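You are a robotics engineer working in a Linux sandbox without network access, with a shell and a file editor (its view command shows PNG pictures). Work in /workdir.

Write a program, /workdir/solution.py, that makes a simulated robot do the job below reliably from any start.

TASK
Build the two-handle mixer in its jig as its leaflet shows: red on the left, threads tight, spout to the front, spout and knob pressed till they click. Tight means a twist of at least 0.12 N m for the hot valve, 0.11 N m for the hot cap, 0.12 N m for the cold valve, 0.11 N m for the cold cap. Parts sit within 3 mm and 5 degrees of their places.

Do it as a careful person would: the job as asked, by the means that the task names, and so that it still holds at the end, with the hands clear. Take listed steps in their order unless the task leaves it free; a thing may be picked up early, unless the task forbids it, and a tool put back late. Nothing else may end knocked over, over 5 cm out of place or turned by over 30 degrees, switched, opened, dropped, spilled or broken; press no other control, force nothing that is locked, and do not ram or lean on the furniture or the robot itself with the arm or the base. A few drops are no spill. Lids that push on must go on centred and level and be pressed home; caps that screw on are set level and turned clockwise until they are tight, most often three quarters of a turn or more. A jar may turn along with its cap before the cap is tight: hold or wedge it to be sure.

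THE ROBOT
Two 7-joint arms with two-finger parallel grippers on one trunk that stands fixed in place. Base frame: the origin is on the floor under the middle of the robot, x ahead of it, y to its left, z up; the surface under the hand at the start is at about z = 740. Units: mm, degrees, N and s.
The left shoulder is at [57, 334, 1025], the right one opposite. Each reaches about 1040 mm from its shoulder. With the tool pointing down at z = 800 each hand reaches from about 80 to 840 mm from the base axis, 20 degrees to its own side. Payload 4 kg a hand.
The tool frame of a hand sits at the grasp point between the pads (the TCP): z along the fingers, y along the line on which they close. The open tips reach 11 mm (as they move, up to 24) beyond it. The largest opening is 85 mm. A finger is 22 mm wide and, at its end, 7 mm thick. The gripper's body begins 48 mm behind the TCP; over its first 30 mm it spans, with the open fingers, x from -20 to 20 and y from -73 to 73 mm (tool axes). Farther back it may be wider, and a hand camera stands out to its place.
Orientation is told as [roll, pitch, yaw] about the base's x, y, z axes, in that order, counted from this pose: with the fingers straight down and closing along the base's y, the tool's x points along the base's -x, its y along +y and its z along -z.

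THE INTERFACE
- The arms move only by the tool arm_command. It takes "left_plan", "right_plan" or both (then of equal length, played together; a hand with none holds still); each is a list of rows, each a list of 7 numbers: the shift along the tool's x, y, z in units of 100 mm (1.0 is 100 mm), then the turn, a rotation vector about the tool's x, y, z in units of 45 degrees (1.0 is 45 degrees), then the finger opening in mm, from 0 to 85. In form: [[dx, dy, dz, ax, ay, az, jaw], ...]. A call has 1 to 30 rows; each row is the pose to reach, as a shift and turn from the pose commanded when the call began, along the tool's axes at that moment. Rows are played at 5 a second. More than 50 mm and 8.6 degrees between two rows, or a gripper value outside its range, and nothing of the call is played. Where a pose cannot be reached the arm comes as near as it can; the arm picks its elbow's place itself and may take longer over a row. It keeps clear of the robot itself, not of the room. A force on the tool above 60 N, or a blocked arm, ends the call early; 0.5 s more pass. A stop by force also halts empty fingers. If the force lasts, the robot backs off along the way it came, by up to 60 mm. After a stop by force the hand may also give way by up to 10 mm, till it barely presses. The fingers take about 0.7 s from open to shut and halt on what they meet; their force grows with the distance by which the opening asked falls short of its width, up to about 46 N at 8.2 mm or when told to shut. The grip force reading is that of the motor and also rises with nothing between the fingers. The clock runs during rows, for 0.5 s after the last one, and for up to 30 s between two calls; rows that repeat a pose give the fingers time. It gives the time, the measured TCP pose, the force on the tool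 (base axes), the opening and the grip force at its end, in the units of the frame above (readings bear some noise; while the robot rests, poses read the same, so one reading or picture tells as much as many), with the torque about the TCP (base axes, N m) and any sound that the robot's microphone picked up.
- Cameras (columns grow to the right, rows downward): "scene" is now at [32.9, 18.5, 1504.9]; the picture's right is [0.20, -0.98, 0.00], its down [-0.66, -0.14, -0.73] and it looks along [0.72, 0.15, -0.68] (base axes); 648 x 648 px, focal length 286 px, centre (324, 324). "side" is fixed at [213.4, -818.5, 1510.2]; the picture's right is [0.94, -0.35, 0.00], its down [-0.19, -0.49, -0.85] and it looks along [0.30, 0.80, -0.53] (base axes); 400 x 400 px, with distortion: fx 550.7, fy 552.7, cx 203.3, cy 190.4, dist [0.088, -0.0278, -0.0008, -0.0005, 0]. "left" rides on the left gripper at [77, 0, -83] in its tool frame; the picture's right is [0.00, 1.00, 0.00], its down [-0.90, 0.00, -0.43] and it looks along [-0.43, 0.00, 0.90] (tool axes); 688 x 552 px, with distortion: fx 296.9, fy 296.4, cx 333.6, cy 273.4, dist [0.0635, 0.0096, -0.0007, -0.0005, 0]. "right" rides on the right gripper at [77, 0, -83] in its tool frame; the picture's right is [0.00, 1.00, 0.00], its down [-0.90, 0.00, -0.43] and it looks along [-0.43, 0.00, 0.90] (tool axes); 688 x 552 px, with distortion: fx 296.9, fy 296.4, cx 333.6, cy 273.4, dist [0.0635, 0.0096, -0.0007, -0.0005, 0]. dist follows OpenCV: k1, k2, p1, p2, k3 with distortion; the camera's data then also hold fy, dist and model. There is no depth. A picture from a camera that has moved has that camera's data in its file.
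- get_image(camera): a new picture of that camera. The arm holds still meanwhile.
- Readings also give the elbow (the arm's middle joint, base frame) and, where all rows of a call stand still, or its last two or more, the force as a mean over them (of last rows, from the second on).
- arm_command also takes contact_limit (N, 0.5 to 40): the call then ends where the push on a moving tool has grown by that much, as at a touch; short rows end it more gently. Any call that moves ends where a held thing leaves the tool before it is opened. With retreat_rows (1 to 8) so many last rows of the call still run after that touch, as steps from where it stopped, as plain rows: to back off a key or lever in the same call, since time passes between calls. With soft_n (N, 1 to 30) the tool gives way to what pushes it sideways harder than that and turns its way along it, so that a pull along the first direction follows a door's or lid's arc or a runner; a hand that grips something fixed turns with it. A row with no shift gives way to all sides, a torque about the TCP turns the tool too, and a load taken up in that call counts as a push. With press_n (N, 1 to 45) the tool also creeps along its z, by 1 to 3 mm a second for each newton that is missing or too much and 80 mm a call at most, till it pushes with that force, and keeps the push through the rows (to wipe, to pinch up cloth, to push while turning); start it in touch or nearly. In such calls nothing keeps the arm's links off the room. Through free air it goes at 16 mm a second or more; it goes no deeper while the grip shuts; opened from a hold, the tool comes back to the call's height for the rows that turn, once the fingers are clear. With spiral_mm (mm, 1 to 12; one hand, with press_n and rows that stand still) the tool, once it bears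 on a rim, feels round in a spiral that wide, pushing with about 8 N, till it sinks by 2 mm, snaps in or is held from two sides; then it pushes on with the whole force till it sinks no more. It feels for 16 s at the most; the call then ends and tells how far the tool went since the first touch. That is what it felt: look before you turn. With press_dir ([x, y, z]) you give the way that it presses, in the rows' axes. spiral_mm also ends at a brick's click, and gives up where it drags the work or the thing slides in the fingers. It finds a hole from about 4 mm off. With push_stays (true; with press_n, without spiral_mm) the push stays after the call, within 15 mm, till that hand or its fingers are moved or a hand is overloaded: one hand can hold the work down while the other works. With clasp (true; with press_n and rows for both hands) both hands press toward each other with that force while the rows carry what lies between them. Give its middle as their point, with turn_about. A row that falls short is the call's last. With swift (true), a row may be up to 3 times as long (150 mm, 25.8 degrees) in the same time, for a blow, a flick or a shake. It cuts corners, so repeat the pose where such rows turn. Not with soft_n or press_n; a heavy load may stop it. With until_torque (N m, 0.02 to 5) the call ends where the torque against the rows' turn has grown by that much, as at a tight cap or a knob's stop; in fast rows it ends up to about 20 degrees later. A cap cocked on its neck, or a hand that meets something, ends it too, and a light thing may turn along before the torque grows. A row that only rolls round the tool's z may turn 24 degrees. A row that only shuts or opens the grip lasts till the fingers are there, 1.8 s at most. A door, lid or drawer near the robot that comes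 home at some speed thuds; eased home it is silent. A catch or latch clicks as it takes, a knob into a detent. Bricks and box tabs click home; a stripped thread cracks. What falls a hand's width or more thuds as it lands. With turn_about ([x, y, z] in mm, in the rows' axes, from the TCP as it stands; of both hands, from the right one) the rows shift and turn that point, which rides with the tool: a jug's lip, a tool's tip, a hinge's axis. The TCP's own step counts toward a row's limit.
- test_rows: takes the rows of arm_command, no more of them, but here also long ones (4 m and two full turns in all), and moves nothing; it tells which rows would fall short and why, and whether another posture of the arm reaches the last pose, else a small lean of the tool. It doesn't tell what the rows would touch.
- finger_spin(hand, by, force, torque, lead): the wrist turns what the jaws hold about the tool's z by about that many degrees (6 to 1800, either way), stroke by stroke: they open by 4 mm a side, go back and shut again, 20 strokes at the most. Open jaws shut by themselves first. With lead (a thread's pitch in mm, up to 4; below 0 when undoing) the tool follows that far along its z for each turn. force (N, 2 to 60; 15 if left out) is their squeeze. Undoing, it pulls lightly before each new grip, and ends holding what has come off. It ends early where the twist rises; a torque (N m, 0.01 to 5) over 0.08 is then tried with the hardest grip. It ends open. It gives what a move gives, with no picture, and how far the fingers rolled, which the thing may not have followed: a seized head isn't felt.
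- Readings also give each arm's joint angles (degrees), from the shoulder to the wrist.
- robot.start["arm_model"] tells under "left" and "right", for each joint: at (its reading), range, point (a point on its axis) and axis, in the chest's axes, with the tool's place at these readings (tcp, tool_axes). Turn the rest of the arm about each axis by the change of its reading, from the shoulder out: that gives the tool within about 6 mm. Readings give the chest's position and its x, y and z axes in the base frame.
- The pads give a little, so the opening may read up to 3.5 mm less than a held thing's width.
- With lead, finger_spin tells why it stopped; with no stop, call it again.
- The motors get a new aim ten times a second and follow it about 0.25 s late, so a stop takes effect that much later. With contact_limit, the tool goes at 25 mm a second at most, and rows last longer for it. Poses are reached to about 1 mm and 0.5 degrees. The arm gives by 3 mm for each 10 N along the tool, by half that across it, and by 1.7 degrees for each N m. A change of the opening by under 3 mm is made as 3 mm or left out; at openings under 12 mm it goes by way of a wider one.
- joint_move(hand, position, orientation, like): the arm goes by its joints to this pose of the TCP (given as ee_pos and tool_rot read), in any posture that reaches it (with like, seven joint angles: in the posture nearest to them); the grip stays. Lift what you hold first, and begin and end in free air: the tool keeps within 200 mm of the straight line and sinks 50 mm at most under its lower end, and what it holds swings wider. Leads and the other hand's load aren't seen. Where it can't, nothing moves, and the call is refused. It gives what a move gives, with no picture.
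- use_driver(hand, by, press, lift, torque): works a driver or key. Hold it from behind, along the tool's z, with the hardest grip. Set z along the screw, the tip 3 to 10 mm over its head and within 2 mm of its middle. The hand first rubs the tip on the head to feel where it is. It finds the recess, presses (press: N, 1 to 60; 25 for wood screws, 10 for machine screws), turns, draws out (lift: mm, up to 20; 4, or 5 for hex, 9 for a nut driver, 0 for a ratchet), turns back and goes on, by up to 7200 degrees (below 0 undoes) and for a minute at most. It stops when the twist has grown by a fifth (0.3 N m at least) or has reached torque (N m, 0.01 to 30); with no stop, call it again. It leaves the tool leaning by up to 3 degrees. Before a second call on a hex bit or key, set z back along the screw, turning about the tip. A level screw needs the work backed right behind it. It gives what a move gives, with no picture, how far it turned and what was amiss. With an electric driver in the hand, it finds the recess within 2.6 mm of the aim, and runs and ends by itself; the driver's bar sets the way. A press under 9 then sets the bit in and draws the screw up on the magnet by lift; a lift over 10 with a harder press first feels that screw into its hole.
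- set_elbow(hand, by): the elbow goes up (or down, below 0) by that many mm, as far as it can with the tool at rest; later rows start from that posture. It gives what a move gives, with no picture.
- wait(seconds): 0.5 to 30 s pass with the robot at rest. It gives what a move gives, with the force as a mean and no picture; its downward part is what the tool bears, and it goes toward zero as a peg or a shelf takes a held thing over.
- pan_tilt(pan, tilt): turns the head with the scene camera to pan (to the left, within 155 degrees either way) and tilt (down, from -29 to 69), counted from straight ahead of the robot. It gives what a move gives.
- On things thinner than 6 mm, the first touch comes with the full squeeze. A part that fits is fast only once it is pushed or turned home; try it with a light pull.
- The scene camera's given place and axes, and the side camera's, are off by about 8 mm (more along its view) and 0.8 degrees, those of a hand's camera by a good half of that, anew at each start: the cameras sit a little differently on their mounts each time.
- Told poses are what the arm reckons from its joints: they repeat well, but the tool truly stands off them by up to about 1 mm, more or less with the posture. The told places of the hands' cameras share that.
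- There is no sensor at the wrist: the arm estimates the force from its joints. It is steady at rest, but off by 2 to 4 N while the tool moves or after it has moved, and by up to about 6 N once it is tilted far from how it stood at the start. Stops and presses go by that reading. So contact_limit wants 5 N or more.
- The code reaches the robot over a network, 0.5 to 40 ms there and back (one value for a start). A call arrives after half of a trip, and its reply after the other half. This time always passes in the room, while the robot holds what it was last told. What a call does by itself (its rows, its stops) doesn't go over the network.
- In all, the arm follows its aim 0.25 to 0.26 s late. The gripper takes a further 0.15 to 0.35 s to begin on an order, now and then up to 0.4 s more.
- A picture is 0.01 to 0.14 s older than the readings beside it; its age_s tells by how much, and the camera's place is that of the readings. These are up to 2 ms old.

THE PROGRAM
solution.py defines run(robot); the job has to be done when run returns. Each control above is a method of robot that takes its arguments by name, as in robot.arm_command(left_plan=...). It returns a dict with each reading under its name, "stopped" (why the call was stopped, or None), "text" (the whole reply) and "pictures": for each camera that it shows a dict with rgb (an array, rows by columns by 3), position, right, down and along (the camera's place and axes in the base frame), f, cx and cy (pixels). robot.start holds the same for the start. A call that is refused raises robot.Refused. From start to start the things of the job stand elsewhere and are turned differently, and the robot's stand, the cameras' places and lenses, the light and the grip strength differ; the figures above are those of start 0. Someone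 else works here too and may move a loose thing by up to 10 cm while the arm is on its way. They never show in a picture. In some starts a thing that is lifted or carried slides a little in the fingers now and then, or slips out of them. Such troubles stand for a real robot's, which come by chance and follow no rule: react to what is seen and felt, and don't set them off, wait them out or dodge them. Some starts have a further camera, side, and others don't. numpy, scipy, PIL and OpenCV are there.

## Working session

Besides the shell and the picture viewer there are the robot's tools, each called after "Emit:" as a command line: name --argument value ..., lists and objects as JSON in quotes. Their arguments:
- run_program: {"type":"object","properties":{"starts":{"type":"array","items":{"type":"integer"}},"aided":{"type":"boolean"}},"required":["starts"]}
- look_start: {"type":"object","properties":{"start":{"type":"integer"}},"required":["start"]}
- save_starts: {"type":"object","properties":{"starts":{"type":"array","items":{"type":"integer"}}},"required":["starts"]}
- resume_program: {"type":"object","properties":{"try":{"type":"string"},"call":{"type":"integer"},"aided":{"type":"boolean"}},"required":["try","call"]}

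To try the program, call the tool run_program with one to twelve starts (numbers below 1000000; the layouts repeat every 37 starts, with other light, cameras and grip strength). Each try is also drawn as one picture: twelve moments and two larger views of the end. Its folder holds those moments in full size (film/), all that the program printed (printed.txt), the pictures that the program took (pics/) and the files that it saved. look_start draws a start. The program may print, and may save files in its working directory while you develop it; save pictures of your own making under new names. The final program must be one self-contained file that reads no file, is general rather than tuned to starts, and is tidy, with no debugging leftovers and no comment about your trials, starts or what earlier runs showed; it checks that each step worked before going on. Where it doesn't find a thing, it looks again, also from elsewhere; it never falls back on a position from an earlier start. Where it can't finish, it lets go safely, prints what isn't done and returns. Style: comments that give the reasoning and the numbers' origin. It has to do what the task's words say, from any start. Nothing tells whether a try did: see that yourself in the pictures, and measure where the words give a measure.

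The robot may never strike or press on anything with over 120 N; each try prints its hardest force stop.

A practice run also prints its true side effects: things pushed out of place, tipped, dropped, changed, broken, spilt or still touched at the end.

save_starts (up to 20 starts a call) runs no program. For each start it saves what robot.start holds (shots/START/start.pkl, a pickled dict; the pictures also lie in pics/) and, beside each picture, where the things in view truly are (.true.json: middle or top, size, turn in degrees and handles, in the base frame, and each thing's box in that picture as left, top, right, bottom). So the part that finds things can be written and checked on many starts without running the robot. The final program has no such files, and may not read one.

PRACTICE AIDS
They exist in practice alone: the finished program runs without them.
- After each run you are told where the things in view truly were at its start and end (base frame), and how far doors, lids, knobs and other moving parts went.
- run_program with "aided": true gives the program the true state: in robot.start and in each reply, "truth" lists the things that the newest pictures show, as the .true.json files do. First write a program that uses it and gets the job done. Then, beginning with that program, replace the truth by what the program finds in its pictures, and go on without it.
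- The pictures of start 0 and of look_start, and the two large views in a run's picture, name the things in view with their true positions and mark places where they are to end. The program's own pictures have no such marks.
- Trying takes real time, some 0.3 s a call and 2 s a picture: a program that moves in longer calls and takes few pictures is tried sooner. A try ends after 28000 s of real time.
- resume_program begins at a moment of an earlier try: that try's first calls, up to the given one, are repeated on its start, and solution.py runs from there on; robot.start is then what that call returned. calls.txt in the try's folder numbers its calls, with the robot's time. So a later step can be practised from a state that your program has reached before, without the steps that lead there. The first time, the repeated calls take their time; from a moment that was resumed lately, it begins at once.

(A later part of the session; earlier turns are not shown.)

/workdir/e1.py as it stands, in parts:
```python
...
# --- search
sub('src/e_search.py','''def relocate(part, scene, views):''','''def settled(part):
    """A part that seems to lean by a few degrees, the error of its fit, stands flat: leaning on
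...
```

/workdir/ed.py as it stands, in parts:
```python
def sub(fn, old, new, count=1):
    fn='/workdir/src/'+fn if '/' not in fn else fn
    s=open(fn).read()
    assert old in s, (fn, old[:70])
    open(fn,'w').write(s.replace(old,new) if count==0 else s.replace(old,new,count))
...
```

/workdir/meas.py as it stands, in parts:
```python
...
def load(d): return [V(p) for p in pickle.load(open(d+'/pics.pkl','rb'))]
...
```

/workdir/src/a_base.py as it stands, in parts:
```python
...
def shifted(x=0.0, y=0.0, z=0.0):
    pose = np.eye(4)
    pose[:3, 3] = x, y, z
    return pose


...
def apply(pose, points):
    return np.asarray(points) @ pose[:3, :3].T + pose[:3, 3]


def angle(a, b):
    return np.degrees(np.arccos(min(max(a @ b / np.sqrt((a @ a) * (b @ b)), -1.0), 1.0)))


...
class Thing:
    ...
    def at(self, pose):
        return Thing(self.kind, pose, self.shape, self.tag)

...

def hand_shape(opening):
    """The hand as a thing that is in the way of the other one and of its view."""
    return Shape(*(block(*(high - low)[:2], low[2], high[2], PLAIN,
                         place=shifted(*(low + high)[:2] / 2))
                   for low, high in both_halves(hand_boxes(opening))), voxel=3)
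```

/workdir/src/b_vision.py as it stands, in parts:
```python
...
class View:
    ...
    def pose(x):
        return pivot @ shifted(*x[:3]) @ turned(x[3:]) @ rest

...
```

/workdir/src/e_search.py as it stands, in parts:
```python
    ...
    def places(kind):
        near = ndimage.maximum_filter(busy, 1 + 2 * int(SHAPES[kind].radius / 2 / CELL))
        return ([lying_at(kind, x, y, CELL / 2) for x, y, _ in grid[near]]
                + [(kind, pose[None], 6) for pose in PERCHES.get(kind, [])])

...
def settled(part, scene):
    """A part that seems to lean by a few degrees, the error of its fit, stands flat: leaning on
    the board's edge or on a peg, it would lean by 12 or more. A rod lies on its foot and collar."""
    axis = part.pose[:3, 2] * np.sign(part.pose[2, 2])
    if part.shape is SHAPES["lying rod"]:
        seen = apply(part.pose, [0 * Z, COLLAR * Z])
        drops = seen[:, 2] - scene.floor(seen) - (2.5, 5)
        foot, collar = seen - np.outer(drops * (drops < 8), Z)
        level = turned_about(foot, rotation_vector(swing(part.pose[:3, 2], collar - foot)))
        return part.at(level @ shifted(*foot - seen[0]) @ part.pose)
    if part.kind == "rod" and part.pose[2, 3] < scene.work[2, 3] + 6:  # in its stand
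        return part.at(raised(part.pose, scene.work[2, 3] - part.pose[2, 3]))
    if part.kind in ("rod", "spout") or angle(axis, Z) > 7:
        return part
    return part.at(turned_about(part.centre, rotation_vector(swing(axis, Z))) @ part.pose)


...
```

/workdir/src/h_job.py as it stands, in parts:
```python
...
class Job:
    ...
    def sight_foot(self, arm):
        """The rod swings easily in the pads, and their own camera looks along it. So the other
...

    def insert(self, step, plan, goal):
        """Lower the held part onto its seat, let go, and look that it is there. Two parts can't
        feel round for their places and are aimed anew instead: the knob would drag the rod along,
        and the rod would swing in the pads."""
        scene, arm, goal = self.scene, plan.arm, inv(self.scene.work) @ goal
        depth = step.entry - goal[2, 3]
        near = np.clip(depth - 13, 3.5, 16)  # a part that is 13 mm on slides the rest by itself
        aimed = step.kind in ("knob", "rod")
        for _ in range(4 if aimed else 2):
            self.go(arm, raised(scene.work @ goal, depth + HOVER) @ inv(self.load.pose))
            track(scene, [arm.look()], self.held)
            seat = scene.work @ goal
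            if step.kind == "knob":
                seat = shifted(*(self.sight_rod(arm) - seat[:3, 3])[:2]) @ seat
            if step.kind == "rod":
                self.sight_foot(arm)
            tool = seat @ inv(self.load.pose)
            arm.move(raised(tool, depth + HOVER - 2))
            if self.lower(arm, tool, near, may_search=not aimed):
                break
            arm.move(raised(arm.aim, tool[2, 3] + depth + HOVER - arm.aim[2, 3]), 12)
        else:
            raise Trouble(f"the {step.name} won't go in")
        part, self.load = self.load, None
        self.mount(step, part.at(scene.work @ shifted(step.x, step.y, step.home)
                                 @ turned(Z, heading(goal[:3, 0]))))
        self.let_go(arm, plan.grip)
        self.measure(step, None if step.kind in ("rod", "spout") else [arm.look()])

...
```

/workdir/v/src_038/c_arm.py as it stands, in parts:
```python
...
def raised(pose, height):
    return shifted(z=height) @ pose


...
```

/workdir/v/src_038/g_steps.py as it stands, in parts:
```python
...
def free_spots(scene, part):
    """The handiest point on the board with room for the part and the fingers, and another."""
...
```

```bash
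cd /workdir; cat src/c_arm.py
```

```text
# ------------------------------------------------------------------------------------------
# The arms.
# ------------------------------------------------------------------------------------------
FINGERS_DOWN = np.diag([-1.0, 1.0, -1.0, 1.0])
ROW_SHIFT, ROW_TURN, ROWS = 40.0, 8.0, 30  # a little inside the stated limits
OPEN = 85.0
FOLDED = 330.0  # from shoulder to wrist; any nearer, elbow and wrist come to their ends
LOWEST_ELBOW = 1030.0  # three rows may lower it by 150 mm, and it meets the table at 810
# The joints at the parking place, with the whole arm in one upright plane.
REST_POSTURE = np.array([-19, 2.5, 0, 115, 0, 62.5, 20])
TOUCH = 8.0  # N: twice the error of the force reading on a moving tool


class Trouble(Exception):
    """A step went otherwise than planned; it may be tried again."""


class Lost(Trouble):
    """A part was sought everywhere in vain."""


def tool_pose(position, camera_side, lean=(0.0, 0.0, 0.0)):
    """The fingers down and the camera towards a heading, then leant by a rotation vector."""
    return shifted(*position) @ turned(lean) @ turned(Z, camera_side + 180) @ FINGERS_DOWN


def side_and_lean(tool):
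    lean = swing(-Z, tool[:3, 2])
    return heading(lean[:3, :3].T @ tool[:3, 0]), rotation_vector(lean)


def backed_off(tool, distance):
    return tool @ shifted(z=-distance)


def raised(pose, height):
    return shifted(z=height) @ pose


class Arm:
    def __init__(self, robot, readings, name):
        self.robot, self.readings, self.name = robot, readings, name
        self.side = 1 if name == "left" else -1
        self.model = model = readings["arm_model"][name]
        shoulder, elbow, wrist = np.array(model["point"])[[1, 3, 5]]
        self.shoulder = shoulder + readings["chest position"]
        self.upper_arm, self.forearm, self.hand = np.linalg.norm(
            [elbow - shoulder, wrist - elbow, model["tcp"] - wrist], axis=1)
        self.stretch = self.upper_arm + self.forearm - 14  # a straight elbow stalls the arm
        self.mount, self.mount_doubt = np.eye(4), 6.0  # the camera's error, till it is known
        self.aim, self.jaw = self.pose, OPEN  # what the arm was told last; rows count from there
        self.at_work = False  # from a grip till the next move away
        self.parking = tool_pose((340, 430 * self.side, 990), 0)  # out of the other arm's way

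    def call(self, control, **arguments):
        try:
            reply = getattr(self.robot, control)(**arguments)
        except self.robot.Refused as refusal:
            raise Trouble(f"a call was refused: {refusal}") from None
        self.readings.update(reply)
        if any(line.startswith("heard") and ("snap" in line or "click" in line)
               for line in reply["text"].splitlines()):
            self.readings["clicked"] = True
        return reply

    def reading(self, name):
        return np.array(self.readings[f"{self.name}_{name}"], float)

    @property
    def gap(self):
        return float(self.reading("finger_gap"))

    @property
    def pose(self):
        roll, pitch, yaw = self.reading("tool_rot")
        return (shifted(*self.reading("ee_pos")) @ turned(Z, yaw) @ turned(Y, pitch)
                @ turned(X, roll) @ FINGERS_DOWN)

    def look(self):
        return View(self.call("get_image", camera=self.name)["pictures"][self.name], self)

    # What the arm can reach.
    def span(self, tool):
        """From the shoulder to the wrist."""
        return tool[:3, 3] - self.hand * tool[:3, 2] - self.shoulder

    def roll(self, tool):
        """About the last joint's angle: 0 with the camera on the side away from the shoulder."""
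        return wrap(side_and_lean(tool)[0] - heading(self.span(tool)))

    def effort(self, tool):
        """0 for an easy pose, about 1 close to a limit, infinite beyond."""
        span, fingers = self.span(tool), tool[:3, 2]
        length, lean = np.linalg.norm(span), angle(fingers, -Z)
        if not FOLDED < length < self.stretch or lean > 92 or span[0] < 120:
            return np.inf
        out = span / length
        along = (self.upper_arm ** 2 - self.forearm ** 2 + length ** 2) / (2 * length)
        aside = np.sqrt(self.upper_arm ** 2 - along ** 2)

        def elbow(side):
            return along * out + aside * unit(side - side @ out * out)

        # The arm tends to swing its elbow to the side opposite to where the fingers point, and
        # can't raise it from there unless the wrist is bent well backward.
        swung = elbow(-fingers)
        backward = angle(span - swung, out) - angle(fingers, out)
        sag = -swung[2] if backward < 25 else -np.inf
        near = 1 + np.array([(length - self.stretch) / 40, (sag - 15) / 100,
                             (angle(span - elbow(Z), fingers) - 110) / 20,  # joint 6 ends at 117
                             (abs(self.roll(tool)) - 155 + lean / 3) / 60])  # joint 7 at 175
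        return np.inf if near.max() > 1 else float((np.maximum(near, 0) ** 2).sum())

    def within_reach(self, tool):
        """The pose, moved level to or from the shoulder as far as the arm's length asks."""
        span = self.span(tool)
        level = span * [1, 1, 0]
        length = np.clip(np.linalg.norm(span), FOLDED, self.stretch)
        return shifted(*unit(level) * np.sqrt(max(length ** 2 - span[2] ** 2, 0)) - level) @ tool

    def way(self, start, goal, step=ROW_SHIFT):
        """Poses from start to goal, the wrist rolling the way round that its last joint can."""
        (side, lean), (goal_side, goal_lean) = side_and_lean(start), side_and_lean(goal)
        twist = wrap(goal_side - side)
        roll = self.roll(start)
        if abs(roll) > 150:  # which end of its range the joint is at, only the reading tells
            roll = -self.side * self.reading("joint angles")[6]
        roll += twist + wrap(heading(self.span(start)) - heading(self.span(goal)))
        if abs(roll - self.roll(goal)) > 180 and abs(twist) > 10:
            twist -= 360 * np.sign(roll - self.roll(goal))
        shift = goal[:3, 3] - start[:3, 3]
        count = int(max(np.linalg.norm(shift) / step,
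                        (abs(twist) + np.linalg.norm(goal_lean - lean)) / ROW_TURN)) + 1
        return [tool_pose(start[:3, 3] + t * shift, side + t * twist, lean + t * (goal_lean - lean))
                for t in np.arange(1, count + 1) / count]

    # Moves.
    def play(self, poses, **options):
        """Go through the poses. Returns why the arm stopped early, or None."""
        if np.linalg.norm(rotation_vector(inv(self.aim) @ poses[0])) > ROW_TURN + 0.3:
            poses = [*self.way(self.aim, poses[0]), *poses[1:]]
        for first in range(0, len(poses), ROWS):
            steps = [inv(self.aim) @ pose for pose in poses[first:first + ROWS]]
            rows = [[*(step[:3, 3] / 100).tolist(), *(rotation_vector(step) / 45).tolist(),
                     float(self.jaw)] for step in steps]
            reply = self.call("arm_command", **{f"{self.name}_plan": rows}, **options)
            stopped = reply["stopped"]
            if not stopped and "out of reach" in reply["text"]:
                stopped = "out of reach"
            self.note_aim(self.aim @ steps[-1], stopped or "press_n" in options)
            if "left the tool" in (stopped or ""):
                raise Trouble("the part slipped out of the fingers")
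            if stopped:
                return stopped
        return None

    def note_aim(self, told, changed):
        """The tool ends at random within about 1 mm of its aim, so the readings correct the
        reckoned aim only little by little, unless the call has changed it. They don't while
        the fingers are at work: a fixed part draws the tool off an aim that stays as it was."""
        off = inv(told) @ self.pose
        shift, turn = off[:3, 3], rotation_vector(off)
        astray = np.linalg.norm(shift) > 2.5 or np.linalg.norm(turn) > 1.5
        share = 1 if changed else 0 if self.at_work else 1 if astray else 0.25
        self.aim = told @ shifted(*share * shift) @ turned(turn, share)

    def follow(self, poses):
        stopped = self.play(poses)
        if stopped:
            raise Trouble(f"the {self.name} arm stopped: {stopped}")

    def move(self, goal, step=ROW_SHIFT):
        self.at_work = False
        self.follow(self.way(self.aim, goal, step))

    def sweep(self, poses):
        """Go through poses in free air. A hand that leans far draws the elbow down to the table,
        so it goes a few rows at a time and the elbow is raised in between."""
        legs = itertools.pairwise([self.aim] + [self.within_reach(pose) for pose in poses])
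        poses = [pose for leg in legs for pose in self.way(*leg, ROW_SHIFT + 5)]
        for leaning, run in itertools.groupby(poses, lambda pose: angle(pose[:3, 2], -Z) > 50):
            for rows in itertools.batched(run, 3 if leaning else ROWS):
                self.follow(rows)
                if self.reading("elbow")[2] < LOWEST_ELBOW:
                    self.call("set_elbow", hand=self.name, by=120)

    @property
    def contorted(self):
        """Whether the shoulder or the wrist is bent backward, or the forearm is turned over."""
        _, shoulder, _, _, forearm, wrist, _ = self.reading("joint angles")
        return shoulder < -10 or wrist < 0 or abs(forearm) > 100

    @property
    def parked(self):
        """The upper arm stands upright there, so joints 1 and 3 are free to turn against each
        other; by 50 degrees that does no harm."""
        return (np.linalg.norm((self.pose - self.parking)[:3, 3]) < 30
                and np.abs(self.reading("joint angles") - REST_POSTURE).max() < 50)

    def tool_at(self, joints):
        """The tool's pose at these joint angles, by the arm's model."""
        model = self.model
        chest, tool = shifted(*self.readings["chest position"]), shifted(*model["tcp"])
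        tool[:3, :3] = np.transpose(model["tool_axes"])
        turns = map(turned_about, model["point"], model["axis"], joints - model["at"])
        return np.linalg.multi_dot([chest, *turns, tool])

    def unwind(self):
        """Go by the joints into the rest posture, no lower than the parking place. The robot
        refuses a move that swings the tool far, so this is done by bits of different sizes."""
        for most in (60, 60, 60, 360, 30, 30) * 3:
            if self.parked:
                return
            joints = self.reading("joint angles")
            joints += (REST_POSTURE - joints) * min(most / np.abs(REST_POSTURE - joints).max(), 1)
            tool = self.tool_at(joints)
            tool[2, 3] = max(tool[2, 3], self.parking[2, 3])
            turn = Rotation.from_matrix((tool @ FINGERS_DOWN)[:3, :3]).as_euler("xyz", degrees=True)
            with suppress(Trouble):
                self.call("joint_move", hand=self.name, position=tool[:3, 3].tolist(),
                          orientation=turn.tolist(), like=joints.tolist())
            self.aim = self.pose
        raise Trouble(f"the {self.name} arm can't get back to its parking place")

    def feel(self, goal):
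        """Go slowly towards the goal till something is touched. Returns how far short it ends.
        The force reading may end the move in free air, so a touch has to repeat."""
        direction = unit(goal[:3, 3] - self.aim[:3, 3])
        for _ in range(6):
            before = self.pose[:3, 3]
            stopped = self.play(self.way(self.aim, goal, 10), contact_limit=TOUCH)
            if not stopped or direction @ (self.pose[:3, 3] - before) < 1.0:
                break
        return direction @ (goal[:3, 3] - self.pose[:3, 3])

    def grip(self, jaw):
        self.jaw, self.at_work = min(jaw, OPEN), True
        self.play([self.aim])

    @property
    def push(self):
        return self.reading("ft_force")[2]

    @property
    def bending(self):
        """How far the tool gives way, upward and outward, for each newton that it pushes down
        with (as read off the told poses under load)."""
        return 0.55 * Z + 0.17 * unit(self.span(self.aim) * [1, 1, 0])

    @property
    def downward(self):
        return (self.aim[:3, :3].T @ -Z).tolist()

    def press(self, force, point):
        """Push straight down with this force for a moment. The rows keep the fingertips over the
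        point while the arm bends, so that they don't drag the part sideways."""
        tips = apply(self.pose, tip_reach(self.gap) * Z)
        back = (point - tips - (force - self.push) * self.bending) * [1, 1, 0]
        rows = [shifted(*back * (1 - 0.7 ** k) / (1 - 0.7 ** 6)) @ self.aim for k in range(1, 7)]
        return self.play(rows, press_n=force, press_dir=self.downward)

    def spiral(self):
        self.play([self.aim] * 6, press_n=12, press_dir=self.downward, spiral_mm=4)

    def ease(self, at_rest):
        """Take the push off, lest the arm spring forward when the fingers open. at_rest: the
        push that was read in free air."""
        for _ in range(3):
            if self.push - at_rest > 4:
                self.move(shifted(*(self.push - at_rest) * self.bending) @ self.aim, 5)
                self.aim = self.pose
```

```bash
cd /workdir; cat src/d_scene.py; diff v/src_038/h_job.py src/h_job.py
```

```text
# ------------------------------------------------------------------------------------------
# What stands where, and how near the hand may come to it.
# ------------------------------------------------------------------------------------------
AMPLE = 15.0  # a clearance beyond this is no better
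HIGHEST_WAY = 1030.0  # keeps the wrist under the shelf, which hangs at z = 1390
SAG = 20.0  # how far a part may slide down in the fingers and still be held: the pads' width


def find_board(view):
    """The work frame from the head's picture, to about 15 mm, or None. The board is the one
    large thing on the table that is bluer than the grey room (blue to red: 1.45 times)."""
    cell = 5.0
    ratio = (view.rgb[..., 2] + 3.0) / (view.rgb[..., 0] + 3.0)
    blue = np.pad((ratio > 1.25 * np.median(ratio))[1:-1, 1:-1], 1)  # nothing beyond the border
    grid = np.stack(np.meshgrid(np.arange(200, 1150, cell), np.arange(-800, 800, cell), [0.0],
                                indexing="ij"), -1)[:, :, 0]
    size = ((BOARD_HIGH - BOARD_LOW) / cell).astype(int)
    best, work = 0.7, None  # the parts on it hide up to a fifth of it
    for yaw in range(-30, 31):
        plane = shifted(z=TABLE_TOP + BOARD_THICKNESS) @ turned(Z, yaw)
        votes = view.sample(blue, view.project(apply(plane, grid))).astype(float)
        share = ndimage.gaussian_filter(ndimage.uniform_filter(votes, size, mode="constant"), 2)
        if share.max() > best:
            middle = grid[np.unravel_index(share.argmax(), share.shape)]
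            best, work = share.max(), plane @ shifted(*middle[:2] - (BOARD_LOW + BOARD_HIGH) / 2)
    return work


class Scene:
    def __init__(self, work, mounted=()):
        self.work = work
        self.adrift = False  # whether the board has been found gone from there
        self.loose = []  # in the base frame
        # Till the tall spout is found, it is taken to point every way from its stand.
        self.keep_out = [Thing("spout", work @ shifted(*SPOUT_STAND) @ turned(Z, turn))
                         for turn in range(0, 360, 45)]
        # In the work frame, so that they go along if the board slides:
        self.board = Thing("board", np.eye(4), BOARD)
        self.fixtures = {name: Thing(name, np.eye(4), shape) for name, shape in FIXTURES.items()}
        self.mounted = dict(mounted)
        # What has failed in the present step: parts that a closer look didn't bear out, and poses
        # of the hand.
        self.mirages, self.tried = [], []

    def placed(self, *things):
        return [thing.at(self.work @ thing.pose) for thing in things]

    @property
    def fixed(self):
        return self.placed(*self.fixtures.values(), *self.mounted.values())

    def things(self, but=None):
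        return [thing for thing in self.fixed + self.loose if not but or thing.tag is not but.tag]

    def obstacles(self, but=None):
        if any(thing.kind == "spout" for thing in self.loose):
            self.keep_out = []
        clouds = [thing.cloud for thing in self.things(but) + self.keep_out]
        return np.vstack(clouds + [apply(self.work, LEAFLET)])

    def staleness(self, tool):
        """A cost on poses like those that have failed, so that a new attempt differs."""
        return sum(1.5 * np.exp(-(np.abs((tool - old) @ [*CAMERA_IN_TOOL, 1]).max() / 30) ** 2)
                   for old in self.tried)

    def floor(self, points, margin=0.0):
        """The height of the board or of the table under the points."""
        xy = apply(inv(self.work), points)[..., :2]
        on_board = ((xy > BOARD_LOW - margin) & (xy < BOARD_HIGH + margin)).all(-1)
        return self.work[2, 3] - BOARD_THICKNESS * ~on_board


CORNERS = np.array(list(itertools.product((0, 1), repeat=3)))


def box_corners(boxes):
    return boxes[:, CORNERS, (0, 1, 2)].reshape(-1, 3)


def hand_clearance(tool, boxes, points):
    """The least distance from the hand to the points, up to AMPLE."""
    local = tool[:3, :3].T @ points.T - (tool[:3, 3] @ tool[:3, :3])[:, None]
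    local[1] = np.abs(local[1])
    least = AMPLE
    for low, high in boxes:
        near = local[:, (local[2] > low[2] - least) & (local[2] < high[2] + least)
                     & (local[0] > low[0] - least) & (local[0] < high[0] + least)]
        outside = np.maximum(low[:, None] - near, near - high[:, None]).clip(0)
        least = np.sqrt((outside * outside).sum(0).min(initial=least ** 2))
    return least


def floor_clearance(scene, tool, boxes):
    corners = apply(tool, box_corners(both_halves(boxes)))
    return (corners[:, 2] - scene.floor(corners, margin=8)).min()


def room_gauge(scene, opening, load):
    """A function that tells how much room the hand and its load have at a pose. The floor counts
    half, to pass over small parts that have been moved. load: in the tool's frame."""
    points = scene.obstacles()
    boxes, nearest = hand_boxes(opening), cKDTree(points)

    def room(tool):
        least = min(hand_clearance(tool, boxes, points), floor_clearance(scene, tool, boxes) / 2)
        if load:
            cloud = apply(tool, load.cloud)
            least = min(least, (cloud[:, 2].min() - scene.work[2, 3]) / 2,
                        nearest.query(cloud, distance_upper_bound=AMPLE)[0].min())
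        return least

    return room


def route(arm, scene, goal, load, margin):
    """Stops on the lowest way up, across and down to the goal that has this much room, or None.
    A load goes higher than it has to, lest it sag and catch on something."""
    # Fingers may take the whole way to open or shut, and their tips reach farther when shut.
    openings = [arm.gap] if load or abs(arm.jaw - arm.gap) < 3 else [arm.gap, arm.jaw]
    start, rooms = arm.aim, [room_gauge(scene, opening, load) for opening in openings]
    ends = np.array([apply(end, [CAMERA_IN_TOOL, Z]) for end in (start, goal)])
    at_ends = np.array([(room(start), room(goal)) for room in rooms])

    def clear(tool):
        """Near its ends, the way needs only about as much room as they have themselves."""
        away = np.abs(apply(tool, [CAMERA_IN_TOOL, Z]) - ends).max((1, 2))
        needs = np.minimum((at_ends - 3 + away / 10).min(1), margin)
        return all(room(tool) > need for room, need in zip(rooms, needs))

    def passable(*legs):
        return all(clear(arm.within_reach(pose)) for leg in legs for pose in arm.way(*leg, 12))

    def out_from(end):
        """The end itself, or a pose farther back if the hand is under something there."""
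        outs = (backed_off(end, back) for back in (0, 40, 80))
        return next((out for out in outs if passable((out, raised(out, 100)), (end, out))), end)

    def across(height, extra):
        up, over = (arm.within_reach(raised(end, max(height - end[2, 3], 0) + extra))
                    for end in (first, last))
        if passable((up, over), (first, up), (over, last)):
            return [start, first, up, over, last, goal]
        return None

    first, last = out_from(start), out_from(goal)
    lowest = HIGHEST_WAY if scene.adrift else min(first[2, 3], last[2, 3])
    for height in np.arange(min(lowest, HIGHEST_WAY - 1), HIGHEST_WAY, 15):
        stops = across(height, 0)
        if stops:
            return (load and across(height, min(SAG, HIGHEST_WAY - height))) or stops
    return None


def travel(arm, scene, goal, load=None):
    """Go to the goal, 12 mm clear of everything or, where it is narrow, 4 mm."""
    stops = route(arm, scene, goal, load, 12) or route(arm, scene, goal, load, 4)
    if not stops:
        raise Trouble(f"no clear way for the {arm.name} hand")
    arm.sweep([pose for a, b in itertools.pairwise(stops) if np.abs(a - b).max() > 1e-6
               for pose in arm.way(a, b, 30 if load else ROW_SHIFT)])


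def viewpoints(arms, scene, point, distance, count, subject=None):
    """Up to count poses of one arm that aim at the point from well different directions.
    The camera sees the tool's axis from 50 mm beyond the TCP on, between the open fingers."""
    points, boxes = scene.obstacles(), hand_boxes(OPEN)
    screens = scene.things(subject) if subject else []
    options = []
    for arm in arms:
        back = unit((arm.shoulder - point) * [1, 1, 0])
        for lean, around in [(0, 0), (15, 0)] + list(itertools.product((25, 40), (-50, 0, 50))):
            tip = lean * np.cross(Z, apply(turned(Z, around), back))
            for roll in range(-135, 136, 45):
                aimed = tool_pose(point, heading(-back) + roll, tip)
                for farther in (0, 40, 80, 120) if subject else (0,):
                    tool = backed_off(aimed, distance + farther)
                    cost = arm.effort(tool) + lean / 40 + np.linalg.norm(point - arm.shoulder) / 100
                    if (cost < np.inf and hand_clearance(tool, boxes, points) >= AMPLE
                            and floor_clearance(scene, tool, boxes) > AMPLE):
                        eye = apply(tool, CAMERA_IN_TOOL)
                        cost += farther / 50 + scene.staleness(tool)
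                        if subject:
                            cost += 8 * screened(subject.sample, eye, screens).mean()
                        options.append((cost, arm, tool, unit(eye - point)))
                        break
    chosen = []
    while options and len(chosen) < count:
        chosen.append(min(options, key=lambda option: option[0] + sum(
            3 * np.exp(-(angle(option[3], other[3]) / 30) ** 2) for other in chosen)))
        options = [option for option in options
                   if option[1] is chosen[0][1] and option is not chosen[-1]]
    return [(arm, tool) for _, arm, tool, _ in chosen]


def calibrate(arm, scene, views):
    """Fit the camera's place on the hand, and the board's place on the table, to the fixtures
    in the views. Returns the share of their outline that fits in the end."""
    work = scene.work
    board = apply(work, np.mgrid[-80:160:10, -300:300:10, :1].reshape(3, -1).T)
    arm.board_colour = np.median(np.vstack(
        [view.sample(view.rgb, view.project(board[view.shows(board)])) for view in views]), 0)
    spread = np.array([3, 3, 6, 0.5, 0.5, 0.5, 20, 20, 2])

    def frame(x):
        return work @ shifted(*x[6:8]) @ turned(Z, x[8])

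    def mount(x):
        return shifted(*x[:3]) @ turned(x[3:6])

    def to_camera(x, view):
        return inv(view.told @ mount(x)) @ frame(x)

    def update(x):
        arm.mount, scene.work = mount(x), frame(x)
        return scene.work

    def misses(x):
        return np.r_[x / spread, np.ravel([view.pixels(apply(to_camera(x, view), point)) - seen
                                           for view, point, seen in sightings]) / 2]

    # The small round fixtures, each sought by itself, bring the fit near; all edges finish it.
    x = np.zeros(len(spread))
    for reach in (40, 14):
        sightings = []
        for view, mark in itertools.product(views, scene.fixed[:6]):
            if view.shows(mark.centre, 20):
                (score,), (pose,) = slide(mark.shape, mark.pose[None], [view], reach)
                if score > 0.2:
                    sightings.append((view, mark.shape.centre, view.project(mark.at(pose).centre)))
        x = least_squares(misses, x, loss="soft_l1", x_scale=spread).x
        update(x)
    solve(scene.fixtures.values(), views, to_camera, x, spread, (4, 3, 3, 2, 1.5, 1.5), update,
          scene.fixed + scene.keep_out)
    arm.mount_doubt = 2.0
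    found, total = support(scene.placed(*scene.fixtures.values()), views, scene.fixed)
    return found / max(total, 1.0)


def track(scene, views, load=()):
    """Refit the work frame: the board is loose, and the arm's reckoning errs with its posture."""
    work = scene.work
    centred = [thing for thing in scene.mounted.values() if thing.kind.endswith(("valve", "cap"))]

    def frame(x):
        return work @ shifted(*x[:2]) @ turned(Z, x[2])

    others = scene.things() + list(load)
    x = solve([*scene.fixtures.values(), *centred], views,
              lambda x, view: inv(view.camera) @ frame(x), np.zeros(3), (1, 1, 0.05),
              (5, 3, 2, 1.5), frame, others)
    scene.work = frame(x)
    # Half of the outline or more has an edge under it, and about a tenth by chance.
    found, total = support(scene.placed(*scene.fixtures.values()), views, others)
    if total > 300 and found < 0.2 * total:
        scene.adrift = True
        raise Trouble("the board has slid")
75a76
>         self.park()
85c86
<             self.scene = scene = Scene(work)
---
>             self.scene = scene = Scene(work, self.scene.mounted if self.scene else ())
94c95,96
<                 if fit < 0.45:  # a true fit gives 0.55 or more
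---
>                 if fit < 0.4:  # a true fit gives 0.55 or more
>                     scene.adrift = True
199c201,202
<             if score > 0.7 * LIKELY and height < step.proud + 2.5:
---
>             # The thin rod's outline finds more edges by chance.
>             if score > (1 if step is ROD else 0.7) * LIKELY and height < step.proud + 2.5:
329a333,356
>     def sight_foot(self, arm):
>         """The rod swings easily in the pads, and their own camera looks along it. So the other
>         hand looks how it hangs over the guide. Only the way from there to the guide is taken
>         from these pictures, which leaves out the errors of both arms."""
>         scene, work, load, (rod,) = self.scene, self.scene.work, self.load, self.held
>         hand = Thing("hand", arm.pose, hand_shape(arm.gap))
>         scene.loose += [hand, rod]
>         self.busy = self.load = None
>         try:
>             helpers = [other for other in self.arms if other is not arm]
>             views = self.look_at(rod.pose[:3, 3], 130, 2, helpers, rod)
>             self.park()
>             track(scene, views)
>             collar, others = apply(rod.pose, COLLAR * Z), scene.things(rod)
>             poses = [scene.work @ inv(work) @ turned_about(collar, arm.pose[:3, 1], swung)
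>                      @ rod.pose for swung in range(-15, 16)]
>             seen = best_fit(rod, poses, views, others, spread=(2, 2, 1, 2, 2, 1))
>             print("  foot", len(views), round(likeness(seen, views, others), 2), apply(inv(scene.work), seen.pose[:3, 3]), "was", apply(inv(work), rod.pose[:3, 3]), "tilt", round(tilt(seen.pose), 1), (scene.work - work)[:2, 3])  # DEV
>             if len(views) > 1 and likeness(seen, views, others) > LIKELY:
>                 load = load.at(inv(arm.pose) @ work @ inv(scene.work) @ seen.pose)
>         finally:
>             del scene.loose[-2:]
>             scene.work, self.busy, self.load = work, arm, load
> 
332,333c359,360
<         feel round for their places: the knob would drag the rod along, so it is aimed anew, and
<         the rod would swing in the pads, so it is tried at six points round the first."""
---
>         feel round for their places and are aimed anew instead: the knob would drag the rod along,
>         and the rod would swing in the pads."""
337c364,365
<         for attempt in range({"knob": 3, "rod": 7}.get(step.kind, 2)):
---
>         aimed = step.kind in ("knob", "rod")
>         for _ in range(4 if aimed else 2):
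343,344c371,372
<             if step.kind == "rod" and attempt:  # its guide catches it from 1.5 mm off
<                 seat = shifted(*2.5 * towards(60 * attempt)) @ seat
---
>             if step.kind == "rod":
>                 self.sight_foot(arm)
347c375
<             if self.lower(arm, tool, near, step.kind not in ("knob", "rod")):
---
>             if self.lower(arm, tool, near, may_search=not aimed):
369a398,401
>             tool, grip = self.origin
>             if self.scene.adrift:  # its place has slid too; a front corner is clear of the jig
>                 corner = apply(self.scene.work, (-80, 280 * arm.side, 0))
>                 tool = shifted(*(corner - tool[:3, 3])[:2]) @ tool
373c405
<                     return self.set_down(arm, *self.origin)
---
>                     return self.set_down(arm, tool, grip)
581a614,617
>                 if self.scene.adrift:
>                     self.survey()
>                 if attempt and step.name in self.scene.mounted:
>                     self.measure(step)
```

```bash
cd /workdir; cat > /tmp/p.py <<'E'
from ed import *
import re
s=open('src/h_job.py').read()
a=s.index('    def sight_foot'); b=s.index('    def insert(')
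open('src/h_job.py','w').write(s[:a]+s[b:])
s=open('src/a_base.py').read()
a=s.index('\n\ndef hand_shape')
open('src/a_base.py','w').write(s[:a])
sub('h_job.py','''        """Lower the held part onto its seat, let go, and look that it is there. Two parts can't
        feel round for their places and are aimed anew instead: the knob would drag the rod along,
        and the rod would swing in the pads."""''','''        """Lower the held part onto its seat, let go, and look that it is there. Two parts can't
        feel round for their places. The knob would drag the rod along, so it is aimed anew; the
        rod swings in the pads once it has missed, so it has to be taken anew."""''')
sub('h_job.py','''        aimed = step.kind in ("knob", "rod")
        for _ in range(4 if aimed else 2):
''','''        for _ in range({"knob": 3, "rod": 1}.get(step.kind, 2)):
''')
sub('h_job.py','''            if step.kind == "rod":
                self.sight_foot(arm)
''','')
sub('h_job.py','may_search=not aimed','may_search=step.kind not in ("knob", "rod")')
sub('h_job.py','''            tool, grip = self.origin
            if self.scene.adrift:  # its place has slid too; a front corner is clear of the jig
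                corner = apply(self.scene.work, (-80, 280 * arm.side, 0))
                tool = shifted(*(corner - tool[:3, 3])[:2]) @ tool
''','''            tool, grip = self.origin
            spot = tool[:3, 3]
            if self.scene.adrift:  # its place has slid too; a front corner is clear of the jig
                spot = apply(self.scene.work, (-80, 280 * arm.side, 0))
            elif self.load.kind == "rod":  # it would miss its narrow stand
                spot, _ = free_spots(self.scene, self.load)
            tool = shifted(*(spot - tool[:3, 3])[:2]) @ tool
''')
sub('e_search.py','''    if part.kind == "rod" and part.pose[2, 3] < scene.work[2, 3] + 6:  # in its stand
        return part.at(raised(part.pose, scene.work[2, 3] - part.pose[2, 3]))
    if part.kind in ("rod", "spout") or angle(axis, Z) > 7:
        return part
''','''    if part.kind == "spout" or angle(axis, Z) > 7:
        return part
    if part.kind == "rod" and part.pose[2, 3] < scene.work[2, 3] + 6:  # in its stand
        part = part.at(raised(part.pose, scene.work[2, 3] - part.pose[2, 3]))
''')
E
python /tmp/p.py; diff v/src_038/a_base.py src/a_base.py; sed -n 1,211p src/e_search.py
```

```text
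128,131c128,129
<     VOXEL = 0.8
< 
<     def __init__(self, *sheets, opaque=True):
<         faces, edges, self.grids, self.opaque = [], [], [], opaque
---
>     def __init__(self, *sheets, opaque=True, voxel=0.8):
>         faces, edges, self.grids, self.opaque, self.voxel = [], [], [], opaque, voxel
170c168
<         solid = np.zeros(((self.high - self.low) / self.VOXEL).astype(int) + 4, bool)
---
>         solid = np.zeros(((self.high - self.low) / self.voxel).astype(int) + 4, bool)
174c172
<             solid[tuple(((dense - self.low) / self.VOXEL + 1.5).astype(int).T)] = True
---
>             solid[tuple(((dense - self.low) / self.voxel + 1.5).astype(int).T)] = True
186c184
<             cells = (points[hidden] + steps[..., None] * ray[hidden] - self.low) / self.VOXEL + 1.5
---
>             cells = (points[hidden] + steps[..., None] * ray[hidden] - self.low) / self.voxel + 1.5
273a272
> COLLAR = 83.0  # its middle, from the rod's foot


# ------------------------------------------------------------------------------------------
# Finding the parts.
# ------------------------------------------------------------------------------------------
CELL = 20.0
# The turn about its axis after which a part looks the same; the round ones aren't listed.
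PERIOD = {"hot valve": 60, "cold valve": 60, "handle": 90, "spout": 360}
# How each part can lie on a level top, as turns from upright. Ring and handles are the
# same both ways up.
UPRIGHT, ON_SIDE, UPSIDE_DOWN = np.eye(4), turned(Y, 90), turned(Y, 180)
LIES = {
    "hot valve": [UPRIGHT, ON_SIDE],
    "cold valve": [UPRIGHT, ON_SIDE],
    "shroud": [UPRIGHT, turned(Y, 95), UPSIDE_DOWN],
    "handle": [UPRIGHT, ON_SIDE @ turned(Z, 45)],
    "hot cap": [UPRIGHT, ON_SIDE, UPSIDE_DOWN],
    "cold cap": [UPRIGHT, ON_SIDE, UPSIDE_DOWN],
    "lying rod": [turned(Y, 88)],
    "knob": [UPRIGHT, ON_SIDE, UPSIDE_DOWN],
    "ring": [UPRIGHT, ON_SIDE],
    "stem": [turned(Y, 80), turned(Y, 93), turned(Y, 103)],
}
# Where a part stands if it is in its holder; the spout's weight tips it by the holder's play.
STANDS = {"hot valve": (0, HOT_HOLDER), "cold valve": (0, COLD_HOLDER), "rod": (0, ROD_STAND),
          "spout": (3, SPOUT_STAND)}
# A ring that falls on a cap slides down to the handle's arms.
PERCHES = {"ring": [shifted(0, y, 111.5) for y in (PORT_Y, -PORT_Y)]}
LIKELY = 0.25  # a part scores 0.35 to 0.8 at its true pose, and under 0.25 on clutter


def spins(kind, period):
    """Turns about z so close together that no point of the part moves by more than 6 mm."""
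    count = int(period / min(20, np.degrees(6 / SHAPES[kind].radius))) + 1
    return np.array([turned(Z, period * k / count) for k in range(count)])


@cache
def attitudes(kind, tip=(0, 0, 0)):
    """The part in all its lies and headings and then tipped by a rotation vector, with its
    centre over the origin and its lowest point at z = 0."""
    shape = SHAPES[kind]
    periods = [PERIOD.get(kind, 0) if abs(lie[2, 2]) > 0.9 else 360 for lie in LIES[kind]]
    poses = np.array([turned(tip) @ spin @ lie @ shifted(*-shape.centre)
                      for lie, period in zip(LIES[kind], periods) for spin in spins(kind, period)])
    poses[:, 2, 3] = -(poses[:, 2, :3] @ shape.cloud.T).min(1)
    return poses


def on_body(x, y):
    return (abs(x) < 25) & (abs(y) < 85)


def lying_at(kind, x, y, reach):
    """A guess of the ways in which the part may rest at this place of the work frame: on the
    board, the body or the table, or leaning on the board's edge or a peg. A fallen spout's bend
    may lean on anything, but its stem lies about level, so that is what is sought."""
    kind = {"spout": "stem", "rod": "lying rod"}.get(kind, kind)
    inside = np.r_[(x, y) - BOARD_LOW, BOARD_HIGH - (x, y)]
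    outward = np.array([-X, -Y, X, Y])[inside.argmin()]
    options = [(PLATE_TOP * on_body(x, y), (0, 0, 0))] * bool(inside.min() > -CELL)
    options += [(-BOARD_THICKNESS, (0, 0, 0))] * bool(inside.min() < CELL)
    if abs(inside.min()) < SHAPES[kind].radius + CELL / 2 and kind != "stem":
        options += [(-BOARD_THICKNESS, tuple(tip * np.cross(Z, outward))) for tip in (12, 24, 36)]
    if kind == "handle" and np.hypot(x - PEG_X, abs(y) - PEG_Y) < 2 * CELL:
        options += [(0, tuple(28 * towards(side))) for side in range(0, 360, 45)]
    poses = np.concatenate([shifted(x, y, z) @ attitudes(kind, tip) for z, tip in options])
    return kind, poses, reach


def views_of(points, views, known, count):
    """The views that show most of the points, from near by and from different sides."""
    middle, costs = points.mean(0), {}
    for view in views:
        if view.shows(points).mean() > 0.5:
            lost = view.hidden(points, known).mean()
            if lost < 0.5:
                costs[view] = np.linalg.norm(view.camera[:3, 3] - middle) + 600 * lost
    rays, chosen = {view: view.camera[:3, 3] - middle for view in costs}, []
    while costs and len(chosen) < count:
        chosen.append(min(costs, key=lambda view: costs[view] + sum(
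            150 * np.exp(-(angle(rays[view], rays[other]) / 20) ** 2) for other in chosen)))
        del costs[chosen[-1]]
    return chosen


def busy_cells(scene, views, known):
    """A grid over the table, in the work frame, and where something unknown may lie: where most
    views show it, and on the body, whose own edges would hide it."""
    grid = np.moveaxis(np.mgrid[-400:201:CELL, -600:601:CELL, 5:6], 0, -1)[:, :, 0]
    points = apply(scene.work, grid.reshape(-1, 3))
    strange = np.full((len(views), len(points)), np.inf)
    for row, view in zip(strange, views):
        seen = (~view.hidden(points, known)
                & (np.linalg.norm(points - view.camera[:3, 3], axis=1) < 480))
        row[seen] = view.strangeness(known + scene.placed(scene.board), points[seen])
    count = np.isfinite(strange).sum(0)
    most = np.sort(strange, 0)[count // 3, np.arange(len(points))]  # a third may be in shadow
    busy = ((count > 1) & (most > 0.4)).reshape(grid.shape[:2])
    return grid, busy | on_body(grid[..., 0], grid[..., 1])


def plausibility(thing, scene):
    """Parts neither float nor sink into the table, and more often stand upright than not."""
    cloud = thing.cloud
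    floor = scene.floor(cloud, margin=-2)
    gap = (cloud[:, 2] - floor).min()
    if gap > 3:
        gap = min(gap, cKDTree(scene.obstacles(thing)).query(cloud)[0].min() - 1.5)
    return np.exp(-(gap / 6) ** 2) * (1.1 if tilt(thing.pose) < 50 else 1.0)


def distinctness(thing, scene, views):
    """The edges of board, table and leaflet match any straight outline, and they match it just
    as well farther along. Returns the share of the agreement that belongs to this one place."""
    others, steps = scene.things(), 1.4 * thing.shape.radius * scene.work[:3, :2].T
    beside = max(np.mean([agreement(thing.at(shifted(*way * step) @ thing.pose), views, others)
                          for way in (1, -1)]) for step in steps)
    return 1 - beside / max(agreement(thing, views, others), beside, 0.01)


def spout_on(stem, views, known):
    """The spout that goes with a stem, of which only the brass spigot is sure."""
    swings = [turned_about(15 * Z, (a, b, 0)) for a in range(-16, 17, 4) for b in range(-16, 17, 4)]
    poses = (stem.pose @ np.array(swings)[:, None] @ spins("spout", 360)).reshape(-1, 4, 4)
    scores, poses = slide(SHAPES["spout"], poses, views, 2)
    return best_fit(Thing("spout", None), poses[np.argsort(-scores)[:20]], views, known,
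                    spread=(3, 3, 3, 8, 8, 8))


def candidates(kind, guesses, views, scene):
    """The part fitted to the few places where it matches best, with its score there. A guess is
    the name of a shape, its poses round one place of the work frame, and how far to slide them."""
    known, rough = scene.things(), []

    def rating(thing, near):
        return (likeness(thing, near, known) * plausibility(thing, scene)
                * distinctness(thing, scene, near))

    for name, poses, reach in guesses:
        shape, poses = SHAPES[name], scene.work @ poses
        near = views_of(np.vstack([apply(pose, shape.sample[k::8]) for k, pose in enumerate(
            poses[np.linspace(0, len(poses) - 1, 8).astype(int)])]), views, known, 3)
        if len(near) > 1:
            scores, poses = slide(shape, poses, near, reach)
            rough += [(scores[k], Thing(kind, poses[k], shape), near)
                      for k in np.argsort(-scores)[:3]]
    tried, found = [], []
    for score, thing, near in sorted(rough, key=lambda entry: -entry[0]):
        close = [other for other in tried if np.linalg.norm(other.centre - thing.centre) < 15]
        if score > 0.1 and len(tried) < (4 if kind == "spout" else 24) and len(close) < 3:
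            tried.append(thing)
            near = views_of(thing.sample, views, known, 4) or near
            thing = refine(thing, near, known, (3, 3, 2, 8, 8, 8))
            if thing.shape is SHAPES["stem"]:
                thing = spout_on(thing, near, known)
            elif thing.shape is SHAPES["lying rod"]:  # only its ends tell where along it lies
                ways = (thing.pose, thing.pose @ turned_about(thing.shape.centre, X, 180))
                slid = [way @ shifted(z=along) for way in ways for along in range(-9, 10)]
                thing = best_fit(thing, slid, near, known, spread=(2,) * 6, reaches=(2, 1.5))
            found.append((rating(thing, near), thing, near))
    # A part that fits only so-so may be propped up on something.
    found.sort(key=lambda entry: -entry[0])
    for score, thing, near in found[:2]:
        for _ in range(2 * (0.1 < score < 0.45)):
            tipped = [raised(turned_about(thing.centre, towards(side), 14) @ thing.pose, 2)
                      for side in range(0, 360, 45)]
            fit = best_fit(thing, tipped, near, known, spread=(3, 3, 3, 8, 8, 8))
            score, thing = max((score, thing), (rating(fit, near), fit), key=lambda pair: pair[0])
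        found.append((score, thing, near))
    return [(score, thing) for score, thing, _ in found]


def overlap(a, b):
    """The share of the smaller thing that lies in or right at the other."""
    small, large = sorted((a, b), key=lambda thing: len(thing.shape.cloud))
    return (cKDTree(large.cloud).query(small.cloud, distance_upper_bound=3)[0] < 3).mean()


def search(kinds, scene, views):
    """Add to the scene what the views show of these parts."""
    missing = list(kinds)

    def doubt(thing):
        """The body's chrome suggests parts that aren't there, and they seldom stay on it."""
        return 1.5 * on_body(*apply(inv(scene.work), thing.centre)[:2]) + sum(
            other.kind == thing.kind and np.linalg.norm(other.centre - thing.centre) < 25
            for other in scene.mirages)

    def adopt(guesses, enough):
        found = [(score * 0.7 ** doubt(thing), thing) for kind in guesses
                 for score, thing in candidates(kind, guesses[kind], views, scene)]
        for score, thing in sorted(found, key=lambda pair: -pair[0]):
            parts = scene.loose + scene.placed(*scene.mounted.values())
            if (score > enough and thing.kind in missing
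                    and all(overlap(thing, other) < 0.2 for other in parts)):
                scene.loose.append(thing)
                missing.remove(thing.kind)

    def places(kind):
        near = ndimage.maximum_filter(busy, 1 + 2 * int(SHAPES[kind].radius / 2 / CELL))
        return ([lying_at(kind, x, y, CELL / 2) for x, y, _ in grid[near]]
                + [(kind, pose[None], 6) for pose in PERCHES.get(kind, [])])

    adopt({kind: [(kind, shifted(*place) @ turned(Z, start) @ spins(kind, 30) @ turned(Y, droop), 2)
                   for start in range(0, PERIOD.get(kind, 30), 30)]
           for kind, (droop, place) in STANDS.items() if kind in missing}, 0.75 * LIKELY)
    grid, busy = busy_cells(scene, views, scene.things())
    adopt({kind: places(kind) for kind in missing}, LIKELY)
```

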